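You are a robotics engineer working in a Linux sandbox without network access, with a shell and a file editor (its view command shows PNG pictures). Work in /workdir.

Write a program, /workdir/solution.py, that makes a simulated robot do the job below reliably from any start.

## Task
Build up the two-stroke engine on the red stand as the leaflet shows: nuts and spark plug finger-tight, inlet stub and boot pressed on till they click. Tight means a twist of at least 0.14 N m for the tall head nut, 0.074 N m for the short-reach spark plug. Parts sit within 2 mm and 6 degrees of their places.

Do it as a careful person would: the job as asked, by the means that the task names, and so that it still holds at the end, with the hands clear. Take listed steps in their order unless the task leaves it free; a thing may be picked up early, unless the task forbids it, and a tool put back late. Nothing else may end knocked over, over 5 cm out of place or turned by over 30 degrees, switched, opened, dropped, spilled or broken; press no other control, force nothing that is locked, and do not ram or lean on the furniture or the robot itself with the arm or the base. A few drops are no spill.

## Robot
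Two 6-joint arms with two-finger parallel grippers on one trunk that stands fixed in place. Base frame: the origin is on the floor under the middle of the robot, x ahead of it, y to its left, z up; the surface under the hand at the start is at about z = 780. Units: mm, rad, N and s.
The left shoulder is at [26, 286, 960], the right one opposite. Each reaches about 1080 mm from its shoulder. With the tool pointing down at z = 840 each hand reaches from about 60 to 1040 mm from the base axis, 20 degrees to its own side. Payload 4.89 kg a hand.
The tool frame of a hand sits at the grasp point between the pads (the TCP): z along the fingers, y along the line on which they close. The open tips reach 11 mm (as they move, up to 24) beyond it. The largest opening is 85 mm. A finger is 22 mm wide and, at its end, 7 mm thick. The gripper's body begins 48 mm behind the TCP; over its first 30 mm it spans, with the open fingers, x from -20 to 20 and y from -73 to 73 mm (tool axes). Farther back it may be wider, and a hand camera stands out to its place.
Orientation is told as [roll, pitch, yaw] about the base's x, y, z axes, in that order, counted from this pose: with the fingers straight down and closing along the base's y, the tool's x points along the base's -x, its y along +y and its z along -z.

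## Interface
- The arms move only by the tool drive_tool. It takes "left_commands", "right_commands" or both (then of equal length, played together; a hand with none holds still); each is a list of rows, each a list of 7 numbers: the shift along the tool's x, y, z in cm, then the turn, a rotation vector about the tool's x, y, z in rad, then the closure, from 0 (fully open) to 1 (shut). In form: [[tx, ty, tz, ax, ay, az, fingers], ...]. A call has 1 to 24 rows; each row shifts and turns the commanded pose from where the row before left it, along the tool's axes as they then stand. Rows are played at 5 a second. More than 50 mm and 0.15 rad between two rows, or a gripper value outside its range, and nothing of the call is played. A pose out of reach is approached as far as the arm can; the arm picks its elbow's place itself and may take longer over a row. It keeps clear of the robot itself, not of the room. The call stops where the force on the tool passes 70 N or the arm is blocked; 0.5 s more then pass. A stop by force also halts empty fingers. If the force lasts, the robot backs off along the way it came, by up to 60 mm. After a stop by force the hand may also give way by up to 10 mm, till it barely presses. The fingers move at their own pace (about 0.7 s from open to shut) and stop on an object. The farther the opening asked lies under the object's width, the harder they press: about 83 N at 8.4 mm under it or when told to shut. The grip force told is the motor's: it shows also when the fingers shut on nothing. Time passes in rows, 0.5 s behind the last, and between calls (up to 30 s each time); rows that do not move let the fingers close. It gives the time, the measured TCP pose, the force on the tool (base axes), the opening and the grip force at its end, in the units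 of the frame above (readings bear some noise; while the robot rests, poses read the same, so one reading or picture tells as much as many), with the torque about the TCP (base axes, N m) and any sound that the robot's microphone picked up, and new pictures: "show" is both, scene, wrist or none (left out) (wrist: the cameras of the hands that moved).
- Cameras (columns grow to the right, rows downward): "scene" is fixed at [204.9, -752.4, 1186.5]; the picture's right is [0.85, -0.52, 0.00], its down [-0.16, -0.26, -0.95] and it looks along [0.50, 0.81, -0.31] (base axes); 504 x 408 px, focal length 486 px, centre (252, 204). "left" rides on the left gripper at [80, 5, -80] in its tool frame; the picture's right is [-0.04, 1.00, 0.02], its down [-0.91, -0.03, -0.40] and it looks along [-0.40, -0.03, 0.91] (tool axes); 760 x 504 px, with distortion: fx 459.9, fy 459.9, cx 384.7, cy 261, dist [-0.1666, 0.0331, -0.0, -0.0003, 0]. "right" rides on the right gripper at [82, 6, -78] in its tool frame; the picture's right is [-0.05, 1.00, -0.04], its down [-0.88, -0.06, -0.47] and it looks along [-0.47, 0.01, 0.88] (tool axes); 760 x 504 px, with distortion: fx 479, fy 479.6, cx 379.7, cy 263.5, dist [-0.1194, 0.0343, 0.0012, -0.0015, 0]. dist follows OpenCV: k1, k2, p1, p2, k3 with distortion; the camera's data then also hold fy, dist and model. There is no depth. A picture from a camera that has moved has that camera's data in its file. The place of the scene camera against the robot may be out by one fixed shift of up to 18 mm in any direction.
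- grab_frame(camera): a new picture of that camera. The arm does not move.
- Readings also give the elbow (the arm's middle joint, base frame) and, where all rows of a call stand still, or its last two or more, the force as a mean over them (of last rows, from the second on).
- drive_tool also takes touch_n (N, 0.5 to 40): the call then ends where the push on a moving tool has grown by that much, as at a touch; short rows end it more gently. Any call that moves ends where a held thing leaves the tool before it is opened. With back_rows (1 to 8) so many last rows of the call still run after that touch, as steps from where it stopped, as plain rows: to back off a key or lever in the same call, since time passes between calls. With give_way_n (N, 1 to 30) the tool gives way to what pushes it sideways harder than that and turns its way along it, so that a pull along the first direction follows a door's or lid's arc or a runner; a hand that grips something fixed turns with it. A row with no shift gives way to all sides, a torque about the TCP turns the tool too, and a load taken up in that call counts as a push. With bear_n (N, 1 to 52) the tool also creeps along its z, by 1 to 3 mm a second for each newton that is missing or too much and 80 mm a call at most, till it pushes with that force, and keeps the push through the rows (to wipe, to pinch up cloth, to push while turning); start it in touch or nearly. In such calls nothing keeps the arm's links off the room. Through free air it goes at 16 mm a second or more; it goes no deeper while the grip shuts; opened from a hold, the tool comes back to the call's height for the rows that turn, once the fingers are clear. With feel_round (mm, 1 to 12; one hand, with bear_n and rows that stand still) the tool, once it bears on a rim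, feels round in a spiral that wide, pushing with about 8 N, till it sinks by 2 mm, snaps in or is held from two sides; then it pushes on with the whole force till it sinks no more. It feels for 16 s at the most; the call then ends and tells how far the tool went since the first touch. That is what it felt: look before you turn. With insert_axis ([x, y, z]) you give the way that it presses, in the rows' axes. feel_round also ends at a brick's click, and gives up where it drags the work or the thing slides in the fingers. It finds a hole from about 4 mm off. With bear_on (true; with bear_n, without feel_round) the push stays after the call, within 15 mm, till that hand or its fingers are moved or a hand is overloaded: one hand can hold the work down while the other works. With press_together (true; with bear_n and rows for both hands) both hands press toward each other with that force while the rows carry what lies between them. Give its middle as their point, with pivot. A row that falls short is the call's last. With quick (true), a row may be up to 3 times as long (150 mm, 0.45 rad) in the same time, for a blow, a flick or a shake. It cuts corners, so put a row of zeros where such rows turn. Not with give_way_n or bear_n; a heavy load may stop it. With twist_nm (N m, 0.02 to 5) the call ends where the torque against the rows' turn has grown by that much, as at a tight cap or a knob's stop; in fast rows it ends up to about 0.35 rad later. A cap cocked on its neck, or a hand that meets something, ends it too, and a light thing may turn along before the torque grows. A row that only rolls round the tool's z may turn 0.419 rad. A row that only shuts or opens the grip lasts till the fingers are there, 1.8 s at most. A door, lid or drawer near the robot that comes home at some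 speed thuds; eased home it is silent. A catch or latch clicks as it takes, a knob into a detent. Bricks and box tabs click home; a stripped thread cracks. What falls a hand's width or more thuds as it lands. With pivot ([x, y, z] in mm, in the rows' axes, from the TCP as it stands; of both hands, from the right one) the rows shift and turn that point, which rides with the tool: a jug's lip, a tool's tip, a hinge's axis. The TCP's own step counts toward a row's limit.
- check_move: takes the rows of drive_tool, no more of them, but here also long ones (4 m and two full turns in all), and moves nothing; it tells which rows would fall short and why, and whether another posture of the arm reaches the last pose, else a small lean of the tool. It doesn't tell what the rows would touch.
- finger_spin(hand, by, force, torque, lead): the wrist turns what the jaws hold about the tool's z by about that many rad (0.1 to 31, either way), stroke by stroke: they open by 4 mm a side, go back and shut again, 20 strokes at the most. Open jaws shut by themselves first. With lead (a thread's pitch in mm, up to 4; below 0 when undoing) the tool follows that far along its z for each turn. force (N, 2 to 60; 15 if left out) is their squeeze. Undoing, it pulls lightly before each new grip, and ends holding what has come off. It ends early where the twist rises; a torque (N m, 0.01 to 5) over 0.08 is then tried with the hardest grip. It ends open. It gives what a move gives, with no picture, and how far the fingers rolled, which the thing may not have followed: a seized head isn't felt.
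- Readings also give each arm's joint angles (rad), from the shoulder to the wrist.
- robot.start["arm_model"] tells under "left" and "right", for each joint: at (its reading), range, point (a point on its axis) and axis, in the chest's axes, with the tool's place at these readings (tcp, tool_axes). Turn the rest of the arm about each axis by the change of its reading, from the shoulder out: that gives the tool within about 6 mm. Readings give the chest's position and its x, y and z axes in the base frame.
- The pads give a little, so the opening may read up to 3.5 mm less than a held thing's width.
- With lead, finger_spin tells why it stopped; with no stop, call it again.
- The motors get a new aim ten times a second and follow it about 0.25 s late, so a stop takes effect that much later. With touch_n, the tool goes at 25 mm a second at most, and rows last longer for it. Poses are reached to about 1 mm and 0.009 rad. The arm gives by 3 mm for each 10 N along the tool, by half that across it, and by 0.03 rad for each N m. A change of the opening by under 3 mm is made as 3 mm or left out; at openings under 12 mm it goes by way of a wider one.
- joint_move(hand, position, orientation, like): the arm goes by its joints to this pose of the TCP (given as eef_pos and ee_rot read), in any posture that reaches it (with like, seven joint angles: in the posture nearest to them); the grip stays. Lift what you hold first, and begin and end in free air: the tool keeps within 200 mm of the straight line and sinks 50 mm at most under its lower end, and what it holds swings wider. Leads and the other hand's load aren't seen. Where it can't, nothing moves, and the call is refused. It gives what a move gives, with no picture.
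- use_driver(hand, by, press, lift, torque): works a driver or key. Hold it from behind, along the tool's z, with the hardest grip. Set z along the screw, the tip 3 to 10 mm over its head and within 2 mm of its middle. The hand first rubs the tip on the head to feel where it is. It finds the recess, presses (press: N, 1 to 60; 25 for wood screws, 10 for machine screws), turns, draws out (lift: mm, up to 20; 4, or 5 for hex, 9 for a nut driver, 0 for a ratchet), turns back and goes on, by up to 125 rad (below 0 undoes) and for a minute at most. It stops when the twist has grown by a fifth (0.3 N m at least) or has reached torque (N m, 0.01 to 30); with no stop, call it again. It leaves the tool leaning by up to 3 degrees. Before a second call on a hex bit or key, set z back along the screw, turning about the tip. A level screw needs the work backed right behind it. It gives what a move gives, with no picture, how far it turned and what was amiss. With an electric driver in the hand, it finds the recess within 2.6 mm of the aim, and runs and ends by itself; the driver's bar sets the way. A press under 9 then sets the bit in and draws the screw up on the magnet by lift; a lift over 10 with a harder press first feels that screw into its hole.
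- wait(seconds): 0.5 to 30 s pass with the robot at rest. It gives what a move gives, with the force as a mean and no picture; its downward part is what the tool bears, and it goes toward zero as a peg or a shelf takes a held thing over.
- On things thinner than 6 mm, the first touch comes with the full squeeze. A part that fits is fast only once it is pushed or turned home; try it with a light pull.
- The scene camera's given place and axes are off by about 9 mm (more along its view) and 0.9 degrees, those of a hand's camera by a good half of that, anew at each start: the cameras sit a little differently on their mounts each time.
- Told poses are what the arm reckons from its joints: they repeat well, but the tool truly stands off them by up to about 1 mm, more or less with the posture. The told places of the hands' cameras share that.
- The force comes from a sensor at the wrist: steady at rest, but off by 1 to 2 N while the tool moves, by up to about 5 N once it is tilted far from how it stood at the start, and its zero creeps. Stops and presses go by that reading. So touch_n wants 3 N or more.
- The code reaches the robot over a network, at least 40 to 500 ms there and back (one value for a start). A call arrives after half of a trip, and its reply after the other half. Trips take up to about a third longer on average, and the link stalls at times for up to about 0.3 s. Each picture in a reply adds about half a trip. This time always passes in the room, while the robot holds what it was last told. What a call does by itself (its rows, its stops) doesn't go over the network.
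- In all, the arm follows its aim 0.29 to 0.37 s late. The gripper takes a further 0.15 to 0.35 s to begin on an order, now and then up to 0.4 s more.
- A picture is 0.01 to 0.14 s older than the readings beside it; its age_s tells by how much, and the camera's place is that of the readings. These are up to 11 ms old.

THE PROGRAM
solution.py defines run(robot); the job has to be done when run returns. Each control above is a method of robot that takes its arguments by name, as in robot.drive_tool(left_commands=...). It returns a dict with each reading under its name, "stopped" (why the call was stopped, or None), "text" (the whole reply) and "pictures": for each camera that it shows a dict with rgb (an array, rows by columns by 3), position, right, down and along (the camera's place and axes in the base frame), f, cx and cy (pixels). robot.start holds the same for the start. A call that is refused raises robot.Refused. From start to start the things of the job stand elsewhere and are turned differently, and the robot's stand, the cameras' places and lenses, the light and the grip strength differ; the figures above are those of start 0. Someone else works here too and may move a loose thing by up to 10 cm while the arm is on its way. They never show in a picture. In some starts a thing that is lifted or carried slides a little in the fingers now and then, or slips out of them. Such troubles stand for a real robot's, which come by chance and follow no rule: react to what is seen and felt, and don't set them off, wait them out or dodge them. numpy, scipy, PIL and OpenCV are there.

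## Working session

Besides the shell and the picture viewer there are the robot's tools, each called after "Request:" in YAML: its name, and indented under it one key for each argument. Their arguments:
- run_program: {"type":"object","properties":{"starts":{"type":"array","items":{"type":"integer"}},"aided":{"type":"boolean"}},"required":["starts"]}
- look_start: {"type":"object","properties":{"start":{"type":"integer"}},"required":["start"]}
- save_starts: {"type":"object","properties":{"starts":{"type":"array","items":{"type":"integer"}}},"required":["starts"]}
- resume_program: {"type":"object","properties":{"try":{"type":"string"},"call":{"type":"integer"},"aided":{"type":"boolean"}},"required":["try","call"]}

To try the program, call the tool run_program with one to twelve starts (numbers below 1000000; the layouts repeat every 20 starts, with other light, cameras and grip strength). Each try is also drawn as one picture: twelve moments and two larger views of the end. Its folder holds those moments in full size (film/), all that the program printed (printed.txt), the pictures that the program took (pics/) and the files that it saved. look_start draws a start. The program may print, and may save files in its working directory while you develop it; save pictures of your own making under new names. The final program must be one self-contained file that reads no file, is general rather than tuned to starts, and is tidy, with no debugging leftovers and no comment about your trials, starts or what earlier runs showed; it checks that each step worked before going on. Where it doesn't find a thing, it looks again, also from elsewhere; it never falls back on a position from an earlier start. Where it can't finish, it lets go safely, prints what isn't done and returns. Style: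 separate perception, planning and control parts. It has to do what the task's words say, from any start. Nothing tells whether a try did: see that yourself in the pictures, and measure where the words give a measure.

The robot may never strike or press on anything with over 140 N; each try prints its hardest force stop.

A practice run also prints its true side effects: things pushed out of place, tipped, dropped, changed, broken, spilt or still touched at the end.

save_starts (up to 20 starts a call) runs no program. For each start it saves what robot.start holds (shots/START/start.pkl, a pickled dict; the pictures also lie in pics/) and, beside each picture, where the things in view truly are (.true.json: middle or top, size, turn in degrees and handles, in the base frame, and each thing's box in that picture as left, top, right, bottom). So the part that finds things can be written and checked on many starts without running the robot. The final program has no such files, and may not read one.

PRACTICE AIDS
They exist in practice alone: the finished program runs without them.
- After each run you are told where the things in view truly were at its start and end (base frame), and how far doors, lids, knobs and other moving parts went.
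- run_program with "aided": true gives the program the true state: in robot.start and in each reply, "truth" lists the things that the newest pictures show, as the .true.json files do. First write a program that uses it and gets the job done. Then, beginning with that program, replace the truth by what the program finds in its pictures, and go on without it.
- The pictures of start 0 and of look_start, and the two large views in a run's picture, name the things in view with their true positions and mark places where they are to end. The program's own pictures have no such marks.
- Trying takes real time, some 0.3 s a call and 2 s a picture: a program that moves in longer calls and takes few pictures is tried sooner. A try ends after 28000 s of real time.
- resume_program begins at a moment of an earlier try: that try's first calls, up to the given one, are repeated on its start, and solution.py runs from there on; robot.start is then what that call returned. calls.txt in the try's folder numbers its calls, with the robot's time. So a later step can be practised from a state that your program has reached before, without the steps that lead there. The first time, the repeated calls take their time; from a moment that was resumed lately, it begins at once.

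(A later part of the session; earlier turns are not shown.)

Request:
run_program:
  starts: [220,221,222,226,227,228,229,230,232,233,236,239]

```text
start 220: the program ran to its end; ended at 2243 s after 696 calls; force stops 0; side effects: none; picture: runs/037_start220/film.png
truly, at the start (base frame, mm): reed valve block middle [718.0, -296.0, 807.0], turned 49.0 degrees; green base gasket middle [505.0, 196.0, 805.0], turned -84.0 degrees; finned cylinder barrel middle [694.0, 203.0, 827.0], turned 115.0 degrees; copper head gasket middle [492.0, 323.0, 805.0], turned -73.0 degrees; cylinder head middle [610.0, 332.0, 812.0], turned -160.0 degrees; hollow dowel middle [523.0, -208.0, 795.0], turned -127.0 degrees; head washer middle [541.0, -138.0, 798.0], turned 108.0 degrees; hollow dowel middle [731.0, -113.0, 795.0], turned -176.0 degrees; head washer middle [544.0, -180.0, 798.0], turned 67.0 degrees; head washer middle [547.0, -222.0, 798.0], turned 98.0 degrees; head washer middle [550.0, -262.0, 798.0], turned 91.0 degrees; rubber inlet stub middle [614.0, -338.0, 795.0], turned 27.0 degrees; tall head nut middle [665.0, -314.0, 795.0], turned -87.0 degrees; tall head nut middle [610.0, -118.0, 795.0], turned -90.0 degrees; tall head nut middle [757.0, -247.0, 795.0], turned 128.0 degrees; tall head nut middle [666.0, -170.0, 795.0], turned 164.0 degrees
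truly, at the end (base frame, mm): reed valve block middle [647.0, -35.0, 851.0], turned 98.0 degrees; green base gasket middle [505.0, 196.0, 805.0], turned -84.0 degrees; finned cylinder barrel middle [694.0, 203.0, 827.0], turned 115.0 degrees; copper head gasket middle [492.0, 323.0, 805.0], turned -73.0 degrees; cylinder head middle [610.0, 332.0, 812.0], turned -160.0 degrees; hollow dowel middle [622.0, -95.0, 785.0], turned -37.0 degrees; head washer middle [541.0, -138.0, 798.0], turned 108.0 degrees; hollow dowel middle [607.0, 56.0, 869.0], turned -106.0 degrees; head washer middle [544.0, -180.0, 798.0], turned 67.0 degrees; head washer middle [547.0, -222.0, 798.0], turned 98.0 degrees; head washer middle [550.0, -262.0, 798.0], turned 91.0 degrees; rubber inlet stub middle [647.0, -35.0, 874.0], turned 117.0 degrees; tall head nut middle [668.0, -314.0, 794.0], turned -6.0 degrees; tall head nut middle [607.0, -119.0, 795.0], turned -170.0 degrees; tall head nut middle [754.0, -249.0, 795.0], turned -152.0 degrees; tall head nut middle [665.0, -173.0, 795.0], turned -114.0 degrees
                                                                                                                                                                                                                                                                                                                                                                                                                                                                                                                                                                                                                                                                                                                                                                                                                                                                                                                                                                                                                                                                                                                                                                                                                                                                                                                                       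                                                                                                                                                                                                                                                                                                                                                                                                                                                                                                                                                                                                                                                                                                                                                                                                                                                                                                                                                                                                                                                                                                                                                                                                          
END real 2703 step 3 the dowel could not be taken

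start 221: the program ran to its end; ended at 1827 s after 937 calls; force stops 0; side effects: none; picture: runs/037_start221/film.png
truly, at the start (base frame, mm): reed valve block middle [552.0, -225.0, 811.0], turned -59.0 degrees; green base gasket middle [341.0, 286.0, 807.0], turned -82.0 degrees; finned cylinder barrel middle [517.0, 318.0, 830.0], turned -86.0 degrees; copper head gasket middle [325.0, 398.0, 806.0], turned -84.0 degrees; cylinder head middle [452.0, 417.0, 813.0], turned -82.0 degrees; hollow dowel middle [403.0, -214.0, 799.0], turned -170.0 degrees; hollow dowel middle [399.0, -118.0, 799.0], turned -106.0 degrees; head washer middle [366.0, -164.0, 802.0], turned -75.0 degrees; rubber inlet stub middle [353.0, -56.0, 807.0], turned 102.0 degrees; tall head nut middle [505.0, -254.0, 790.0], turned 133.0 degrees; tall head nut middle [436.0, -203.0, 799.0], turned 41.0 degrees; tall head nut middle [336.0, -272.0, 790.0], turned -50.0 degrees; tall head nut middle [500.0, -108.0, 799.0], turned -163.0 degrees; short-reach spark plug middle [440.0, -56.0, 802.0], turned 145.0 degrees; spark plug boot middle [432.0, -134.0, 802.0], turned -171.0 degrees; stand-mounted crankcase middle [484.0, 117.0, 873.0], turned -84.0 degrees
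truly, at the end (base frame, mm): reed valve block middle [488.0, 61.0, 855.0], turned 95.0 degrees; finned cylinder barrel middle [476.0, 130.0, 897.0], turned -85.0 degrees; cylinder head middle [482.0, 131.0, 946.0], turned 95.0 degrees; rubber inlet stub middle [488.0, 61.0, 878.0], turned 146.0 degrees; tall head nut middle [506.0, 159.0, 963.0], turned -125.0 degrees; tall head nut middle [453.0, 154.0, 963.0], turned -167.0 degrees; tall head nut middle [511.0, 106.0, 963.0], turned -160.0 degrees; tall head nut middle [458.0, 102.0, 963.0], turned -148.0 degrees; short-reach spark plug middle [482.0, 131.0, 965.0], turned -45.0 degrees; spark plug boot middle [482.0, 131.0, 990.0], turned -111.0 degrees
                                                                                                                                                                                                                                                                                                                                                                                                                                                                                                                                                                                                                                                                                                                                                                                                                                                                                                                                                                                                                                                                                                                                                                                                                                                                                                                                                                                                                                                                                                                                                                                                                                                                                                                                             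                                                                                                                                                                                                                                                                                                                                                                                                                                                                                                                                                                                                                                                                                                                                                                                                                               
END real 4907 step 17

start 222: the program ran to its end; ended at 2001 s after 1018 calls; force stops 0; side effects: none; picture: runs/037_start222/film.png
truly, at the start (base frame, mm): reed valve block middle [485.0, -211.0, 817.0], turned -2.0 degrees; green base gasket middle [404.0, 149.0, 809.0], turned -88.0 degrees; finned cylinder barrel middle [543.0, 155.0, 837.0], turned -88.0 degrees; copper head gasket middle [399.0, 279.0, 809.0], turned -58.0 degrees; cylinder head middle [553.0, 284.0, 817.0], turned -125.0 degrees; hollow dowel middle [504.0, -393.0, 803.0], turned 127.0 degrees; head washer middle [395.0, -225.0, 806.0], turned 78.0 degrees; hollow dowel middle [584.0, -401.0, 803.0], turned -56.0 degrees; head washer middle [399.0, -272.0, 806.0], turned -63.0 degrees; head washer middle [403.0, -318.0, 806.0], turned -92.0 degrees; rubber inlet stub middle [457.0, -403.0, 813.0], turned -166.0 degrees; tall head nut middle [538.0, -300.0, 803.0], turned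 19.0 degrees; tall head nut middle [385.0, -318.0, 803.0], turned 57.0 degrees; tall head nut middle [549.0, -370.0, 803.0], turned -113.0 degrees; tall head nut middle [535.0, -207.0, 803.0], turned -90.0 degrees; short-reach spark plug middle [600.0, -329.0, 807.0], turned -102.0 degrees
truly, at the end (base frame, mm): reed valve block middle [475.0, -122.0, 866.0], turned 93.0 degrees; finned cylinder barrel middle [464.0, -43.0, 914.0], turned -87.0 degrees; cylinder head middle [471.0, -43.0, 970.0], turned 93.0 degrees; head washer middle [502.0, -71.0, 978.0], turned 71.0 degrees; head washer middle [442.0, -74.0, 978.0], turned -25.0 degrees; head washer middle [499.0, -11.0, 978.0], turned -34.0 degrees; rubber inlet stub middle [475.0, -122.0, 893.0], turned -70.0 degrees; tall head nut middle [440.0, -14.0, 989.0], turned 122.0 degrees; tall head nut middle [442.0, -74.0, 989.0], turned 117.0 degrees; tall head nut middle [500.0, -11.0, 989.0], turned -114.0 degrees; tall head nut middle [502.0, -71.0, 989.0], turned 114.0 degrees; short-reach spark plug middle [471.0, -43.0, 991.0], turned 98.0 degrees; spark plug boot middle [471.0, -43.0, 1020.0], turned -149.0 degrees
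                                                                                                                                                                                                                                                                                                                                                                                                                                                                                                                                                                                                                                                                                                                                                                                                                                                                                                                                                                                                                                                                                                                                                                                                                                                                                                                                                                                                                                                                                                                                                                                                                                                                                                                                                                                                                                                                                                                                                                                                                                                                                                                                                                                                                                                                                                                                                                                                                                                                                                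                                                                            
END real 5018 step 17

start 226: the program ran to its end; ended at 1730 s after 892 calls; force stops 0; side effects: none; picture: runs/037_start226/film.png
truly, at the start (base frame, mm): reed valve block middle [563.0, -161.0, 804.0], turned 179.0 degrees; green base gasket middle [413.0, 226.0, 801.0], turned -100.0 degrees; finned cylinder barrel middle [562.0, 153.0, 823.0], turned -168.0 degrees; copper head gasket middle [433.0, 342.0, 801.0], turned 64.0 degrees; cylinder head middle [552.0, 333.0, 808.0], turned 141.0 degrees; hollow dowel middle [478.0, -267.0, 791.0], turned 82.0 degrees; head washer middle [377.0, -158.0, 794.0], turned -109.0 degrees; hollow dowel middle [358.0, -318.0, 791.0], turned -57.0 degrees; head washer middle [371.0, -199.0, 794.0], turned 73.0 degrees; head washer middle [365.0, -240.0, 794.0], turned 72.0 degrees; head washer middle [359.0, -281.0, 794.0], turned -88.0 degrees; rubber inlet stub middle [527.0, -234.0, 800.0], turned 32.0 degrees; tall head nut middle [419.0, -245.0, 791.0], turned 110.0 degrees; tall head nut middle [441.0, -302.0, 791.0], turned -38.0 degrees; tall head nut middle [530.0, -361.0, 791.0], turned -7.0 degrees; tall head nut middle [484.0, -208.0, 791.0], turned -73.0 degrees
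truly, at the end (base frame, mm): reed valve block middle [497.0, -56.0, 847.0], turned -100.0 degrees; finned cylinder barrel middle [503.0, 14.0, 889.0], turned -99.0 degrees; cylinder head middle [509.0, 13.0, 938.0], turned 80.0 degrees; head washer middle [530.0, -17.0, 945.0], turned -95.0 degrees; rubber inlet stub middle [497.0, -56.0, 870.0], turned 38.0 degrees; tall head nut middle [479.0, -9.0, 955.0], turned -142.0 degrees; tall head nut middle [487.0, 43.0, 955.0], turned -97.0 degrees; tall head nut middle [539.0, 35.0, 955.0], turned -94.0 degrees; tall head nut middle [531.0, -17.0, 955.0], turned -87.0 degrees; short-reach spark plug middle [509.0, 13.0, 957.0], turned -140.0 degrees; spark plug boot middle [509.0, 13.0, 982.0], turned -140.0 degrees
                                                                                                                                                                                                                                                                                                                                                                                                                                                                                                                                                                                                                                                                                                                                                                                                                                                                                                                                                                                                                                                                                                                                                                                                                                                                                                                                                                                                                                                                                                                                                                                                                                                                                   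                                                                                                                                                                                                                                                                                                                                                                                                                                                                                                                                                                                                                                                                                                                                                                                                                                                                                         
END real 5866 step 17

start 227: the program ran to its end; ended at 1656 s after 837 calls; force stops 0; side effects: none; picture: runs/037_start227/film.png
truly, at the start (base frame, mm): reed valve block middle [600.0, -295.0, 804.0], turned -78.0 degrees; green base gasket middle [580.0, 264.0, 806.0], turned -93.0 degrees; finned cylinder barrel middle [766.0, 281.0, 831.0], turned 125.0 degrees; copper head gasket middle [585.0, 384.0, 806.0], turned -81.0 degrees; cylinder head middle [713.0, 393.0, 814.0], turned 59.0 degrees; hollow dowel middle [634.0, -216.0, 800.0], turned -31.0 degrees; head washer middle [546.0, -74.0, 803.0], turned -101.0 degrees; hollow dowel middle [568.0, -120.0, 800.0], turned 0.0 degrees; head washer middle [541.0, -117.0, 803.0], turned -79.0 degrees; head washer middle [535.0, -159.0, 803.0], turned -112.0 degrees; head washer middle [529.0, -201.0, 803.0], turned -93.0 degrees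; rubber inlet stub middle [668.0, -204.0, 809.0], turned -165.0 degrees; tall head nut middle [671.0, -152.0, 800.0], turned -64.0 degrees; tall head nut middle [585.0, -89.0, 800.0], turned -36.0 degrees; tall head nut middle [509.0, -197.0, 800.0], turned -33.0 degrees; tall head nut middle [730.0, -270.0, 800.0], turned 88.0 degrees
truly, at the end (base frame, mm): reed valve block middle [667.0, 9.0, 858.0], turned 87.0 degrees; finned cylinder barrel middle [666.0, 81.0, 901.0], turned -93.0 degrees; cylinder head middle [672.0, 81.0, 953.0], turned -94.0 degrees; rubber inlet stub middle [667.0, 9.0, 882.0], turned -95.0 degrees; tall head nut middle [646.0, 110.0, 970.0], turned 91.0 degrees; tall head nut middle [643.0, 55.0, 970.0], turned 81.0 degrees; tall head nut middle [698.0, 52.0, 970.0], turned 101.0 degrees; tall head nut middle [701.0, 107.0, 970.0], turned 30.0 degrees; short-reach spark plug middle [672.0, 81.0, 972.0], turned 130.0 degrees; spark plug boot middle [672.0, 81.0, 998.0], turned -137.0 degrees
                                                                                                                                                                                                                                                                                                                                                                                                                                                                                                                                                                                                                                                                                                                                                                                                                                                                                                                                                                                                                                                                                                                                                                                                                                                                                                                                                                                                        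                                                                                                                                                                                                                                                                                                                                                                                                                                                                                                                                                                                                                                                                                                                                                                                                                                                                                                                                                                                                                                                                                                                                                                    
END real 4501 step 17

start 228: the program ran to its end; ended at 1817 s after 894 calls; force stops 0; side effects: none; picture: runs/037_start228/film.png
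truly, at the start (base frame, mm): reed valve block middle [618.0, -160.0, 803.0], turned -12.0 degrees; green base gasket middle [448.0, 185.0, 797.0], turned -79.0 degrees; finned cylinder barrel middle [639.0, 250.0, 824.0], turned 106.0 degrees; copper head gasket middle [424.0, 314.0, 797.0], turned -88.0 degrees; cylinder head middle [552.0, 342.0, 805.0], turned 170.0 degrees; hollow dowel middle [534.0, -162.0, 789.0], turned 66.0 degrees; head washer middle [495.0, -205.0, 792.0], turned -69.0 degrees; hollow dowel middle [571.0, -209.0, 789.0], turned -52.0 degrees; head washer middle [506.0, -250.0, 792.0], turned 112.0 degrees; head washer middle [517.0, -296.0, 792.0], turned 97.0 degrees; head washer middle [529.0, -342.0, 792.0], turned -52.0 degrees; rubber inlet stub middle [759.0, -328.0, 799.0], turned -152.0 degrees; tall head nut middle [565.0, -376.0, 789.0], turned 32.0 degrees; tall head nut middle [691.0, -349.0, 789.0], turned 6.0 degrees; tall head nut middle [601.0, -268.0, 789.0], turned -168.0 degrees; tall head nut middle [748.0, -252.0, 789.0], turned -59.0 degrees
truly, at the end (base frame, mm): reed valve block middle [617.0, -68.0, 852.0], turned 101.0 degrees; finned cylinder barrel middle [596.0, 7.0, 900.0], turned -79.0 degrees; cylinder head middle [603.0, 9.0, 955.0], turned 100.0 degrees; rubber inlet stub middle [617.0, -68.0, 879.0], turned -70.0 degrees; tall head nut middle [567.0, 33.0, 974.0], turned -13.0 degrees; tall head nut middle [579.0, -26.0, 974.0], turned -48.0 degrees; tall head nut middle [626.0, 44.0, 974.0], turned -107.0 degrees; tall head nut middle [637.0, -15.0, 974.0], turned -68.0 degrees; short-reach spark plug middle [603.0, 9.0, 976.0], turned -139.0 degrees; spark plug boot middle [603.0, 9.0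, 1005.0], turned -147.0 degrees
                                                                                                                                                                                                                                                                                                                                                                                                                                                                                                                                                                                                                                                                                                                                                                                                                                                                                                                                                                                                                                                                                                                                                                                                                                                                                                                                                                                                                                                                                                                                                                                                                                                                                                                                                                                                                                                                                                                                                                                                                                                                                                                                                                                                                                                                                                                                                                                                                                                               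                                                                                                             
END real 4979 step 17

start 229: the program ran to its end; ended at 1810 s after 939 calls; force stops 0; side effects: none; picture: runs/037_start229/film.png
truly, at the start (base frame, mm): reed valve block middle [343.0, -225.0, 807.0], turned 154.0 degrees; green base gasket middle [350.0, 295.0, 803.0], turned -87.0 degrees; finned cylinder barrel middle [550.0, 289.0, 826.0], turned 22.0 degrees; copper head gasket middle [342.0, 425.0, 803.0], turned 113.0 degrees; cylinder head middle [485.0, 434.0, 810.0], turned -87.0 degrees; hollow dowel middle [538.0, -67.0, 794.0], turned -12.0 degrees; head washer middle [355.0, -51.0, 797.0], turned 97.0 degrees; hollow dowel middle [442.0, -107.0, 794.0], turned 149.0 degrees; head washer middle [355.0, -93.0, 797.0], turned 82.0 degrees; head washer middle [355.0, -137.0, 797.0], turned -95.0 degrees; head washer middle [355.0, -180.0, 797.0], turned -89.0 degrees; rubber inlet stub middle [491.0, -140.0, 803.0], turned 94.0 degrees; tall head nut middle [414.0, -164.0, 794.0], turned 139.0 degrees; tall head nut middle [562.0, -170.0, 794.0], turned -47.0 degrees; tall head nut middle [497.0, -201.0, 794.0], turned -86.0 degrees; tall head nut middle [507.0, -258.0, 785.0], turned 100.0 degrees
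truly, at the end (base frame, mm): reed valve block middle [481.0, 43.0, 852.0], turned -86.0 degrees; finned cylinder barrel middle [470.0, 115.0, 895.0], turned -86.0 degrees; cylinder head middle [476.0, 115.0, 946.0], turned 94.0 degrees; rubber inlet stub middle [481.0, 43.0, 876.0], turned 154.0 degrees; tall head nut middle [505.0, 90.0, 964.0], turned -16.0 degrees; tall head nut middle [447.0, 141.0, 964.0], turned -87.0 degrees; tall head nut middle [502.0, 145.0, 964.0], turned -43.0 degrees; tall head nut middle [451.0, 86.0, 963.0], turned -95.0 degrees; short-reach spark plug middle [476.0, 115.0, 966.0], turned -152.0 degrees; spark plug boot middle [476.0, 115.0, 991.0], turned -150.0 degrees
                                                                                                                                                                                                                                                                                                                                                                                                                                                                                                                                                                                                                                                                                                                                                                                                                                                                                                                                                                                                                                                                                                                                                                                                                                                                                                                                                                                                                                                                                                                                                                                                                                                                                                                                                 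                                                                                                                                                                                                                                                                                                                                                                                                                                                                                                                                                                                                                                                                                                                                                                                                                           
END real 5076 step 17

start 230: the program ran to its end; ended at 4130 s after 1629 calls; force stops 0; side effects: none; picture: runs/037_start230/film.png
truly, at the start (base frame, mm): reed valve block middle [641.0, -92.0, 800.0], turned -104.0 degrees; green base gasket middle [565.0, 307.0, 801.0], turned -101.0 degrees; finned cylinder barrel middle [740.0, 236.0, 828.0], turned 22.0 degrees; copper head gasket middle [591.0, 422.0, 801.0], turned -105.0 degrees; cylinder head middle [714.0, 397.0, 809.0], turned -101.0 degrees; hollow dowel middle [606.0, -180.0, 794.0], turned -77.0 degrees; head washer middle [465.0, -112.0, 797.0], turned -100.0 degrees; hollow dowel middle [466.0, -302.0, 794.0], turned -93.0 degrees; head washer middle [459.0, -158.0, 797.0], turned -95.0 degrees; head washer middle [452.0, -204.0, 797.0], turned 72.0 degrees; head washer middle [445.0, -250.0, 797.0], turned 91.0 degrees; rubber inlet stub middle [534.0, -237.0, 804.0], turned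 154.0 degrees; tall head nut middle [518.0, -91.0, 794.0], turned 116.0 degrees; tall head nut middle [616.0, -214.0, 794.0], turned 0.0 degrees; tall head nut middle [544.0, -177.0, 794.0], turned 50.0 degrees; tall head nut middle [586.0, -216.0, 794.0], turned 12.0 degrees
truly, at the end (base frame, mm): reed valve block middle [651.0, -25.0, 857.0], turned 73.0 degrees; finned cylinder barrel middle [667.0, 52.0, 904.0], turned -107.0 degrees; cylinder head middle [674.0, 50.0, 959.0], turned 73.0 degrees; rubber inlet stub middle [651.0, -25.0, 883.0], turned -157.0 degrees; tall head nut middle [654.0, 87.0, 978.0], turned 167.0 degrees; tall head nut middle [637.0, 31.0, 978.0], turned 106.0 degrees; tall head nut middle [538.0, -182.0, 794.0], turned 46.0 degrees; tall head nut middle [693.0, 13.0, 978.0], turned -176.0 degrees; short-reach spark plug middle [580.0, -335.0, 798.0], turned 84.0 degrees; spark plug boot middle [666.0, -282.0, 798.0], turned 36.0 degrees
                                                                                                                                                                                                                                                                                                                                                                                                                                                                                                                                                                                                                                                                                                                                                                                                                                                                                                                                                                                                                                                                                                                                                                                                                                                                                                                                                                                                                                                            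                                                                                                                                                                                                                                                                                                                                                                                                                                                                                                                                                                                                                                                                                                                                                                                                                                                                                                                                                                                                                                                                                      
END real 6244 step 15 the nut could not be taken

start 232: the program ran to its end; ended at 1905 s after 955 calls; force stops 0; side effects: none; picture: runs/037_start232/film.png
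truly, at the start (base frame, mm): reed valve block middle [687.0, -346.0, 809.0], turned 112.0 degrees; green base gasket middle [616.0, 198.0, 806.0], turned -90.0 degrees; finned cylinder barrel middle [800.0, 169.0, 828.0], turned -134.0 degrees; copper head gasket middle [614.0, 318.0, 805.0], turned 101.0 degrees; cylinder head middle [754.0, 303.0, 812.0], turned 105.0 degrees; hollow dowel middle [563.0, -209.0, 797.0], turned 110.0 degrees; head washer middle [590.0, -202.0, 800.0], turned -86.0 degrees; hollow dowel middle [639.0, -272.0, 797.0], turned -112.0 degrees; head washer middle [593.0, -243.0, 800.0], turned 107.0 degrees; head washer middle [596.0, -285.0, 800.0], turned 106.0 degrees; head washer middle [599.0, -326.0, 800.0], turned -88.0 degrees; rubber inlet stub middle [775.0, -371.0, 805.0], turned -118.0 degrees; tall head nut middle [804.0, -284.0, 796.0], turned 171.0 degrees; tall head nut middle [737.0, -262.0, 796.0], turned 24.0 degrees; tall head nut middle [666.0, -153.0, 788.0], turned -56.0 degrees; tall head nut middle [779.0, -286.0, 796.0], turned -51.0 degrees
truly, at the end (base frame, mm): finned cylinder barrel middle [764.0, -29.0, 895.0], turned -32.0 degrees; cylinder head middle [766.0, -24.0, 945.0], turned 148.0 degrees; rubber inlet stub middle [826.0, -60.0, 877.0], turned -131.0 degrees; tall head nut middle [758.0, 13.0, 961.0], turned -68.0 degrees; tall head nut middle [730.0, -32.0, 961.0], turned -112.0 degrees; tall head nut middle [775.0, -60.0, 961.0], turned -68.0 degrees; short-reach spark plug middle [766.0, -24.0, 963.0], turned -103.0 degrees; spark plug boot middle [766.0, -24.0, 988.0], turned 159.0 degrees
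                                                                                                                                                                                                                                                                                                                                                                                                                                                                                                                                                                                                                                                                                                                                                                                                                                                                                                                                                                                                                                                                                                                                                                                                                                                                                                                                                                                                                                                                                                                                                                                                                                                                                                                                                                                                                                                                                                                                                                                                                                                                                                                                                                                                                                                                                                                                                                                                                                                                                                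                                                                            
END real 4957 step 17

start 233: the program ran to its end; ended at 1676 s after 861 calls; force stops 0; side effects: none; picture: runs/037_start233/film.png
truly, at the start (base frame, mm): reed valve block middle [505.0, -99.0, 801.0], turned 89.0 degrees; green base gasket middle [318.0, 272.0, 798.0], turned -80.0 degrees; finned cylinder barrel middle [432.0, 239.0, 819.0], turned 103.0 degrees; copper head gasket middle [299.0, 382.0, 797.0], turned -99.0 degrees; cylinder head middle [409.0, 395.0, 804.0], turned 78.0 degrees; hollow dowel middle [357.0, -145.0, 788.0], turned 24.0 degrees; hollow dowel middle [431.0, -186.0, 788.0], turned -153.0 degrees; head washer middle [338.0, -166.0, 790.0], turned -103.0 degrees; head washer middle [338.0, -207.0, 790.0], turned -75.0 degrees; rubber inlet stub middle [504.0, -165.0, 796.0], turned 0.0 degrees; tall head nut middle [574.0, -264.0, 779.0], turned -172.0 degrees; tall head nut middle [501.0, -51.0, 779.0], turned 99.0 degrees; tall head nut middle [414.0, -203.0, 787.0], turned 80.0 degrees; tall head nut middle [493.0, -288.0, 779.0], turned 172.0 degrees; short-reach spark plug middle [404.0, -255.0, 791.0], turned 44.0 degrees; spark plug boot middle [447.0, -292.0, 786.0], turned -158.0 degrees
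truly, at the end (base frame, mm): reed valve block middle [458.0, 20.0, 842.0], turned 94.0 degrees; finned cylinder barrel middle [448.0, 87.0, 884.0], turned -86.0 degrees; cylinder head middle [454.0, 88.0, 932.0], turned -86.0 degrees; rubber inlet stub middle [458.0, 20.0, 865.0], turned 62.0 degrees; tall head nut middle [481.0, 63.0, 948.0], turned 150.0 degrees; tall head nut middle [478.0, 115.0, 948.0], turned -22.0 degrees; tall head nut middle [426.0, 112.0, 948.0], turned -34.0 degrees; tall head nut middle [429.0, 60.0, 948.0], turned -45.0 degrees; short-reach spark plug middle [454.0, 88.0, 950.0], turned 9.0 degrees; spark plug boot middle [454.0, 88.0, 975.0], turned 133.0 degrees
                                                                                                                                                                                                                                                                                                                                                                                                                                                                                                                                                                                                                                                                                                                                                                                                                                                                                                                                                                                                                                                                                                                                                                                                                                                                                                                                                                                                                                                                                                                                                                                                                                                                                                                                                          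                                                                                                                                                                                                                                                                                                                                                                                                                                                                                                                                                                                                                                                                                                                                                                                                                  
END real 4950 step 17

start 236: the program ran to its end; ended at 1734 s after 929 calls; force stops 0; side effects: none; picture: runs/037_start236/film.png
truly, at the start (base frame, mm): reed valve block middle [633.0, -160.0, 813.0], turned 169.0 degrees; green base gasket middle [568.0, 201.0, 806.0], turned -86.0 degrees; finned cylinder barrel middle [771.0, 229.0, 833.0], turned 95.0 degrees; copper head gasket middle [559.0, 334.0, 806.0], turned -70.0 degrees; cylinder head middle [689.0, 325.0, 814.0], turned -149.0 degrees; hollow dowel middle [763.0, -191.0, 800.0], turned -174.0 degrees; head washer middle [565.0, -153.0, 803.0], turned 98.0 degrees; hollow dowel middle [689.0, -125.0, 800.0], turned -124.0 degrees; head washer middle [567.0, -198.0, 803.0], turned -78.0 degrees; head washer middle [568.0, -243.0, 803.0], turned 104.0 degrees; head washer middle [569.0, -288.0, 803.0], turned 59.0 degrees; rubber inlet stub middle [730.0, -294.0, 809.0], turned 165.0 degrees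; tall head nut middle [682.0, -323.0, 800.0], turned 107.0 degrees; tall head nut middle [706.0, -132.0, 800.0], turned 22.0 degrees; tall head nut middle [788.0, -322.0, 800.0], turned -106.0 degrees; tall head nut middle [559.0, -336.0, 800.0], turned -129.0 degrees
truly, at the end (base frame, mm): reed valve block middle [702.0, -52.0, 860.0], turned -85.0 degrees; finned cylinder barrel middle [689.0, 23.0, 905.0], turned -85.0 degrees; cylinder head middle [696.0, 24.0, 959.0], turned 95.0 degrees; rubber inlet stub middle [702.0, -52.0, 886.0], turned -54.0 degrees; tall head nut middle [669.0, -7.0, 977.0], turned 107.0 degrees; tall head nut middle [726.0, -3.0, 977.0], turned 59.0 degrees; tall head nut middle [721.0, 54.0, 977.0], turned 67.0 degrees; tall head nut middle [664.0, 50.0, 977.0], turned 136.0 degrees; short-reach spark plug middle [696.0, 24.0, 979.0], turned -87.0 degrees; spark plug boot middle [696.0, 24.0, 1006.0], turned -167.0 degrees
                                                                                                                                                                                                                                                                                                                                                                                                                                                                                                                                                                                                                                                                                                                                                                                                                                                                                                                                                                                                                                                                                                                                                                                                                                                                                                                                                                                                                                                                         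                                                                                                                                                                                                                                                                                                                                                                                                                                                                                                                                                                                                                                                                                                                                                                                                                                                                                                                                                                                                                                                                                                   
END real 4675 step 17

start 239: the program ran to its end; ended at 1900 s after 919 calls; force stops 0; side effects: none; picture: runs/037_start239/film.png
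truly, at the start (base frame, mm): reed valve block middle [720.0, -310.0, 814.0], turned 9.0 degrees; green base gasket middle [481.0, 126.0, 807.0], turned -74.0 degrees; finned cylinder barrel middle [586.0, 135.0, 832.0], turned 45.0 degrees; copper head gasket middle [449.0, 242.0, 807.0], turned 97.0 degrees; cylinder head middle [585.0, 286.0, 814.0], turned 118.0 degrees; hollow dowel middle [770.0, -361.0, 800.0], turned 105.0 degrees; head washer middle [545.0, -287.0, 803.0], turned -88.0 degrees; hollow dowel middle [633.0, -369.0, 800.0], turned 46.0 degrees; head washer middle [552.0, -329.0, 803.0], turned 105.0 degrees; head washer middle [558.0, -372.0, 803.0], turned -88.0 degrees; head washer middle [565.0, -414.0, 803.0], turned 110.0 degrees; rubber inlet stub middle [672.0, -316.0, 809.0], turned -71.0 degrees; tall head nut middle [641.0, -405.0, 800.0], turned -111.0 degrees; tall head nut middle [783.0, -437.0, 800.0], turned 175.0 degrees; tall head nut middle [548.0, -440.0, 800.0], turned -67.0 degrees; tall head nut middle [535.0, -266.0, 800.0], turned -153.0 degrees
truly, at the end (base frame, mm): reed valve block middle [745.0, -116.0, 858.0], turned 148.0 degrees; finned cylinder barrel middle [681.0, -81.0, 901.0], turned -34.0 degrees; cylinder head middle [685.0, -76.0, 953.0], turned 146.0 degrees; head washer middle [647.0, -83.0, 959.0], turned 118.0 degrees; rubber inlet stub middle [745.0, -116.0, 882.0], turned -84.0 degrees; tall head nut middle [692.0, -114.0, 970.0], turned -69.0 degrees; tall head nut middle [722.0, -68.0, 970.0], turned -116.0 degrees; tall head nut middle [646.0, -83.0, 970.0], turned -58.0 degrees; tall head nut middle [677.0, -38.0, 970.0], turned -102.0 degrees; short-reach spark plug middle [685.0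, -76.0, 972.0], turned -119.0 degrees; spark plug boot middle [685.0, -76.0, 998.0], turned -169.0 degrees
                                                                                                                                                                                                                                                                                                                                                                                                                                                                                                                                                                                                                                                                                                                                                                                                                                                                                                                                                                                                                                                                                                                                                                                                                                                                                                                                                                                                                                                                                                                                                                                                                                                                                                                                                                                                                                                                                                                                                                                                                                                                                                                                                                                                                                                                                                                                                                                    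                                                                                                                                                                                        
END real 5209 step 17
```

```bash
cd /workdir; ls; ls runs 2>/dev/null | tail -15; wc -l src/*.py
```

```text
__pycache__
dev
mk.sh
mont.py
pics
runs
shots
solution.py
src
start0
tab.py
tab2.py
v
036_start211
036_start216
036_start218
037_start220
037_start221
037_start222
037_start226
037_start227
037_start228
037_start229
037_start230
037_start232
037_start233
037_start236
037_start239
   114 src/a_geometry.py
   154 src/b_camera.py
   308 src/c_shapes.py
   108 src/d_fit.py
   232 src/e_search.py
   171 src/e_world.py
    69 src/f_plan.py
    79 src/f_room.py
   298 src/f_steps.py
   147 src/g_arm.py
   177 src/h_looks.py
   348 src/i_hands.py
    88 src/j_job.py
  2293 total
```

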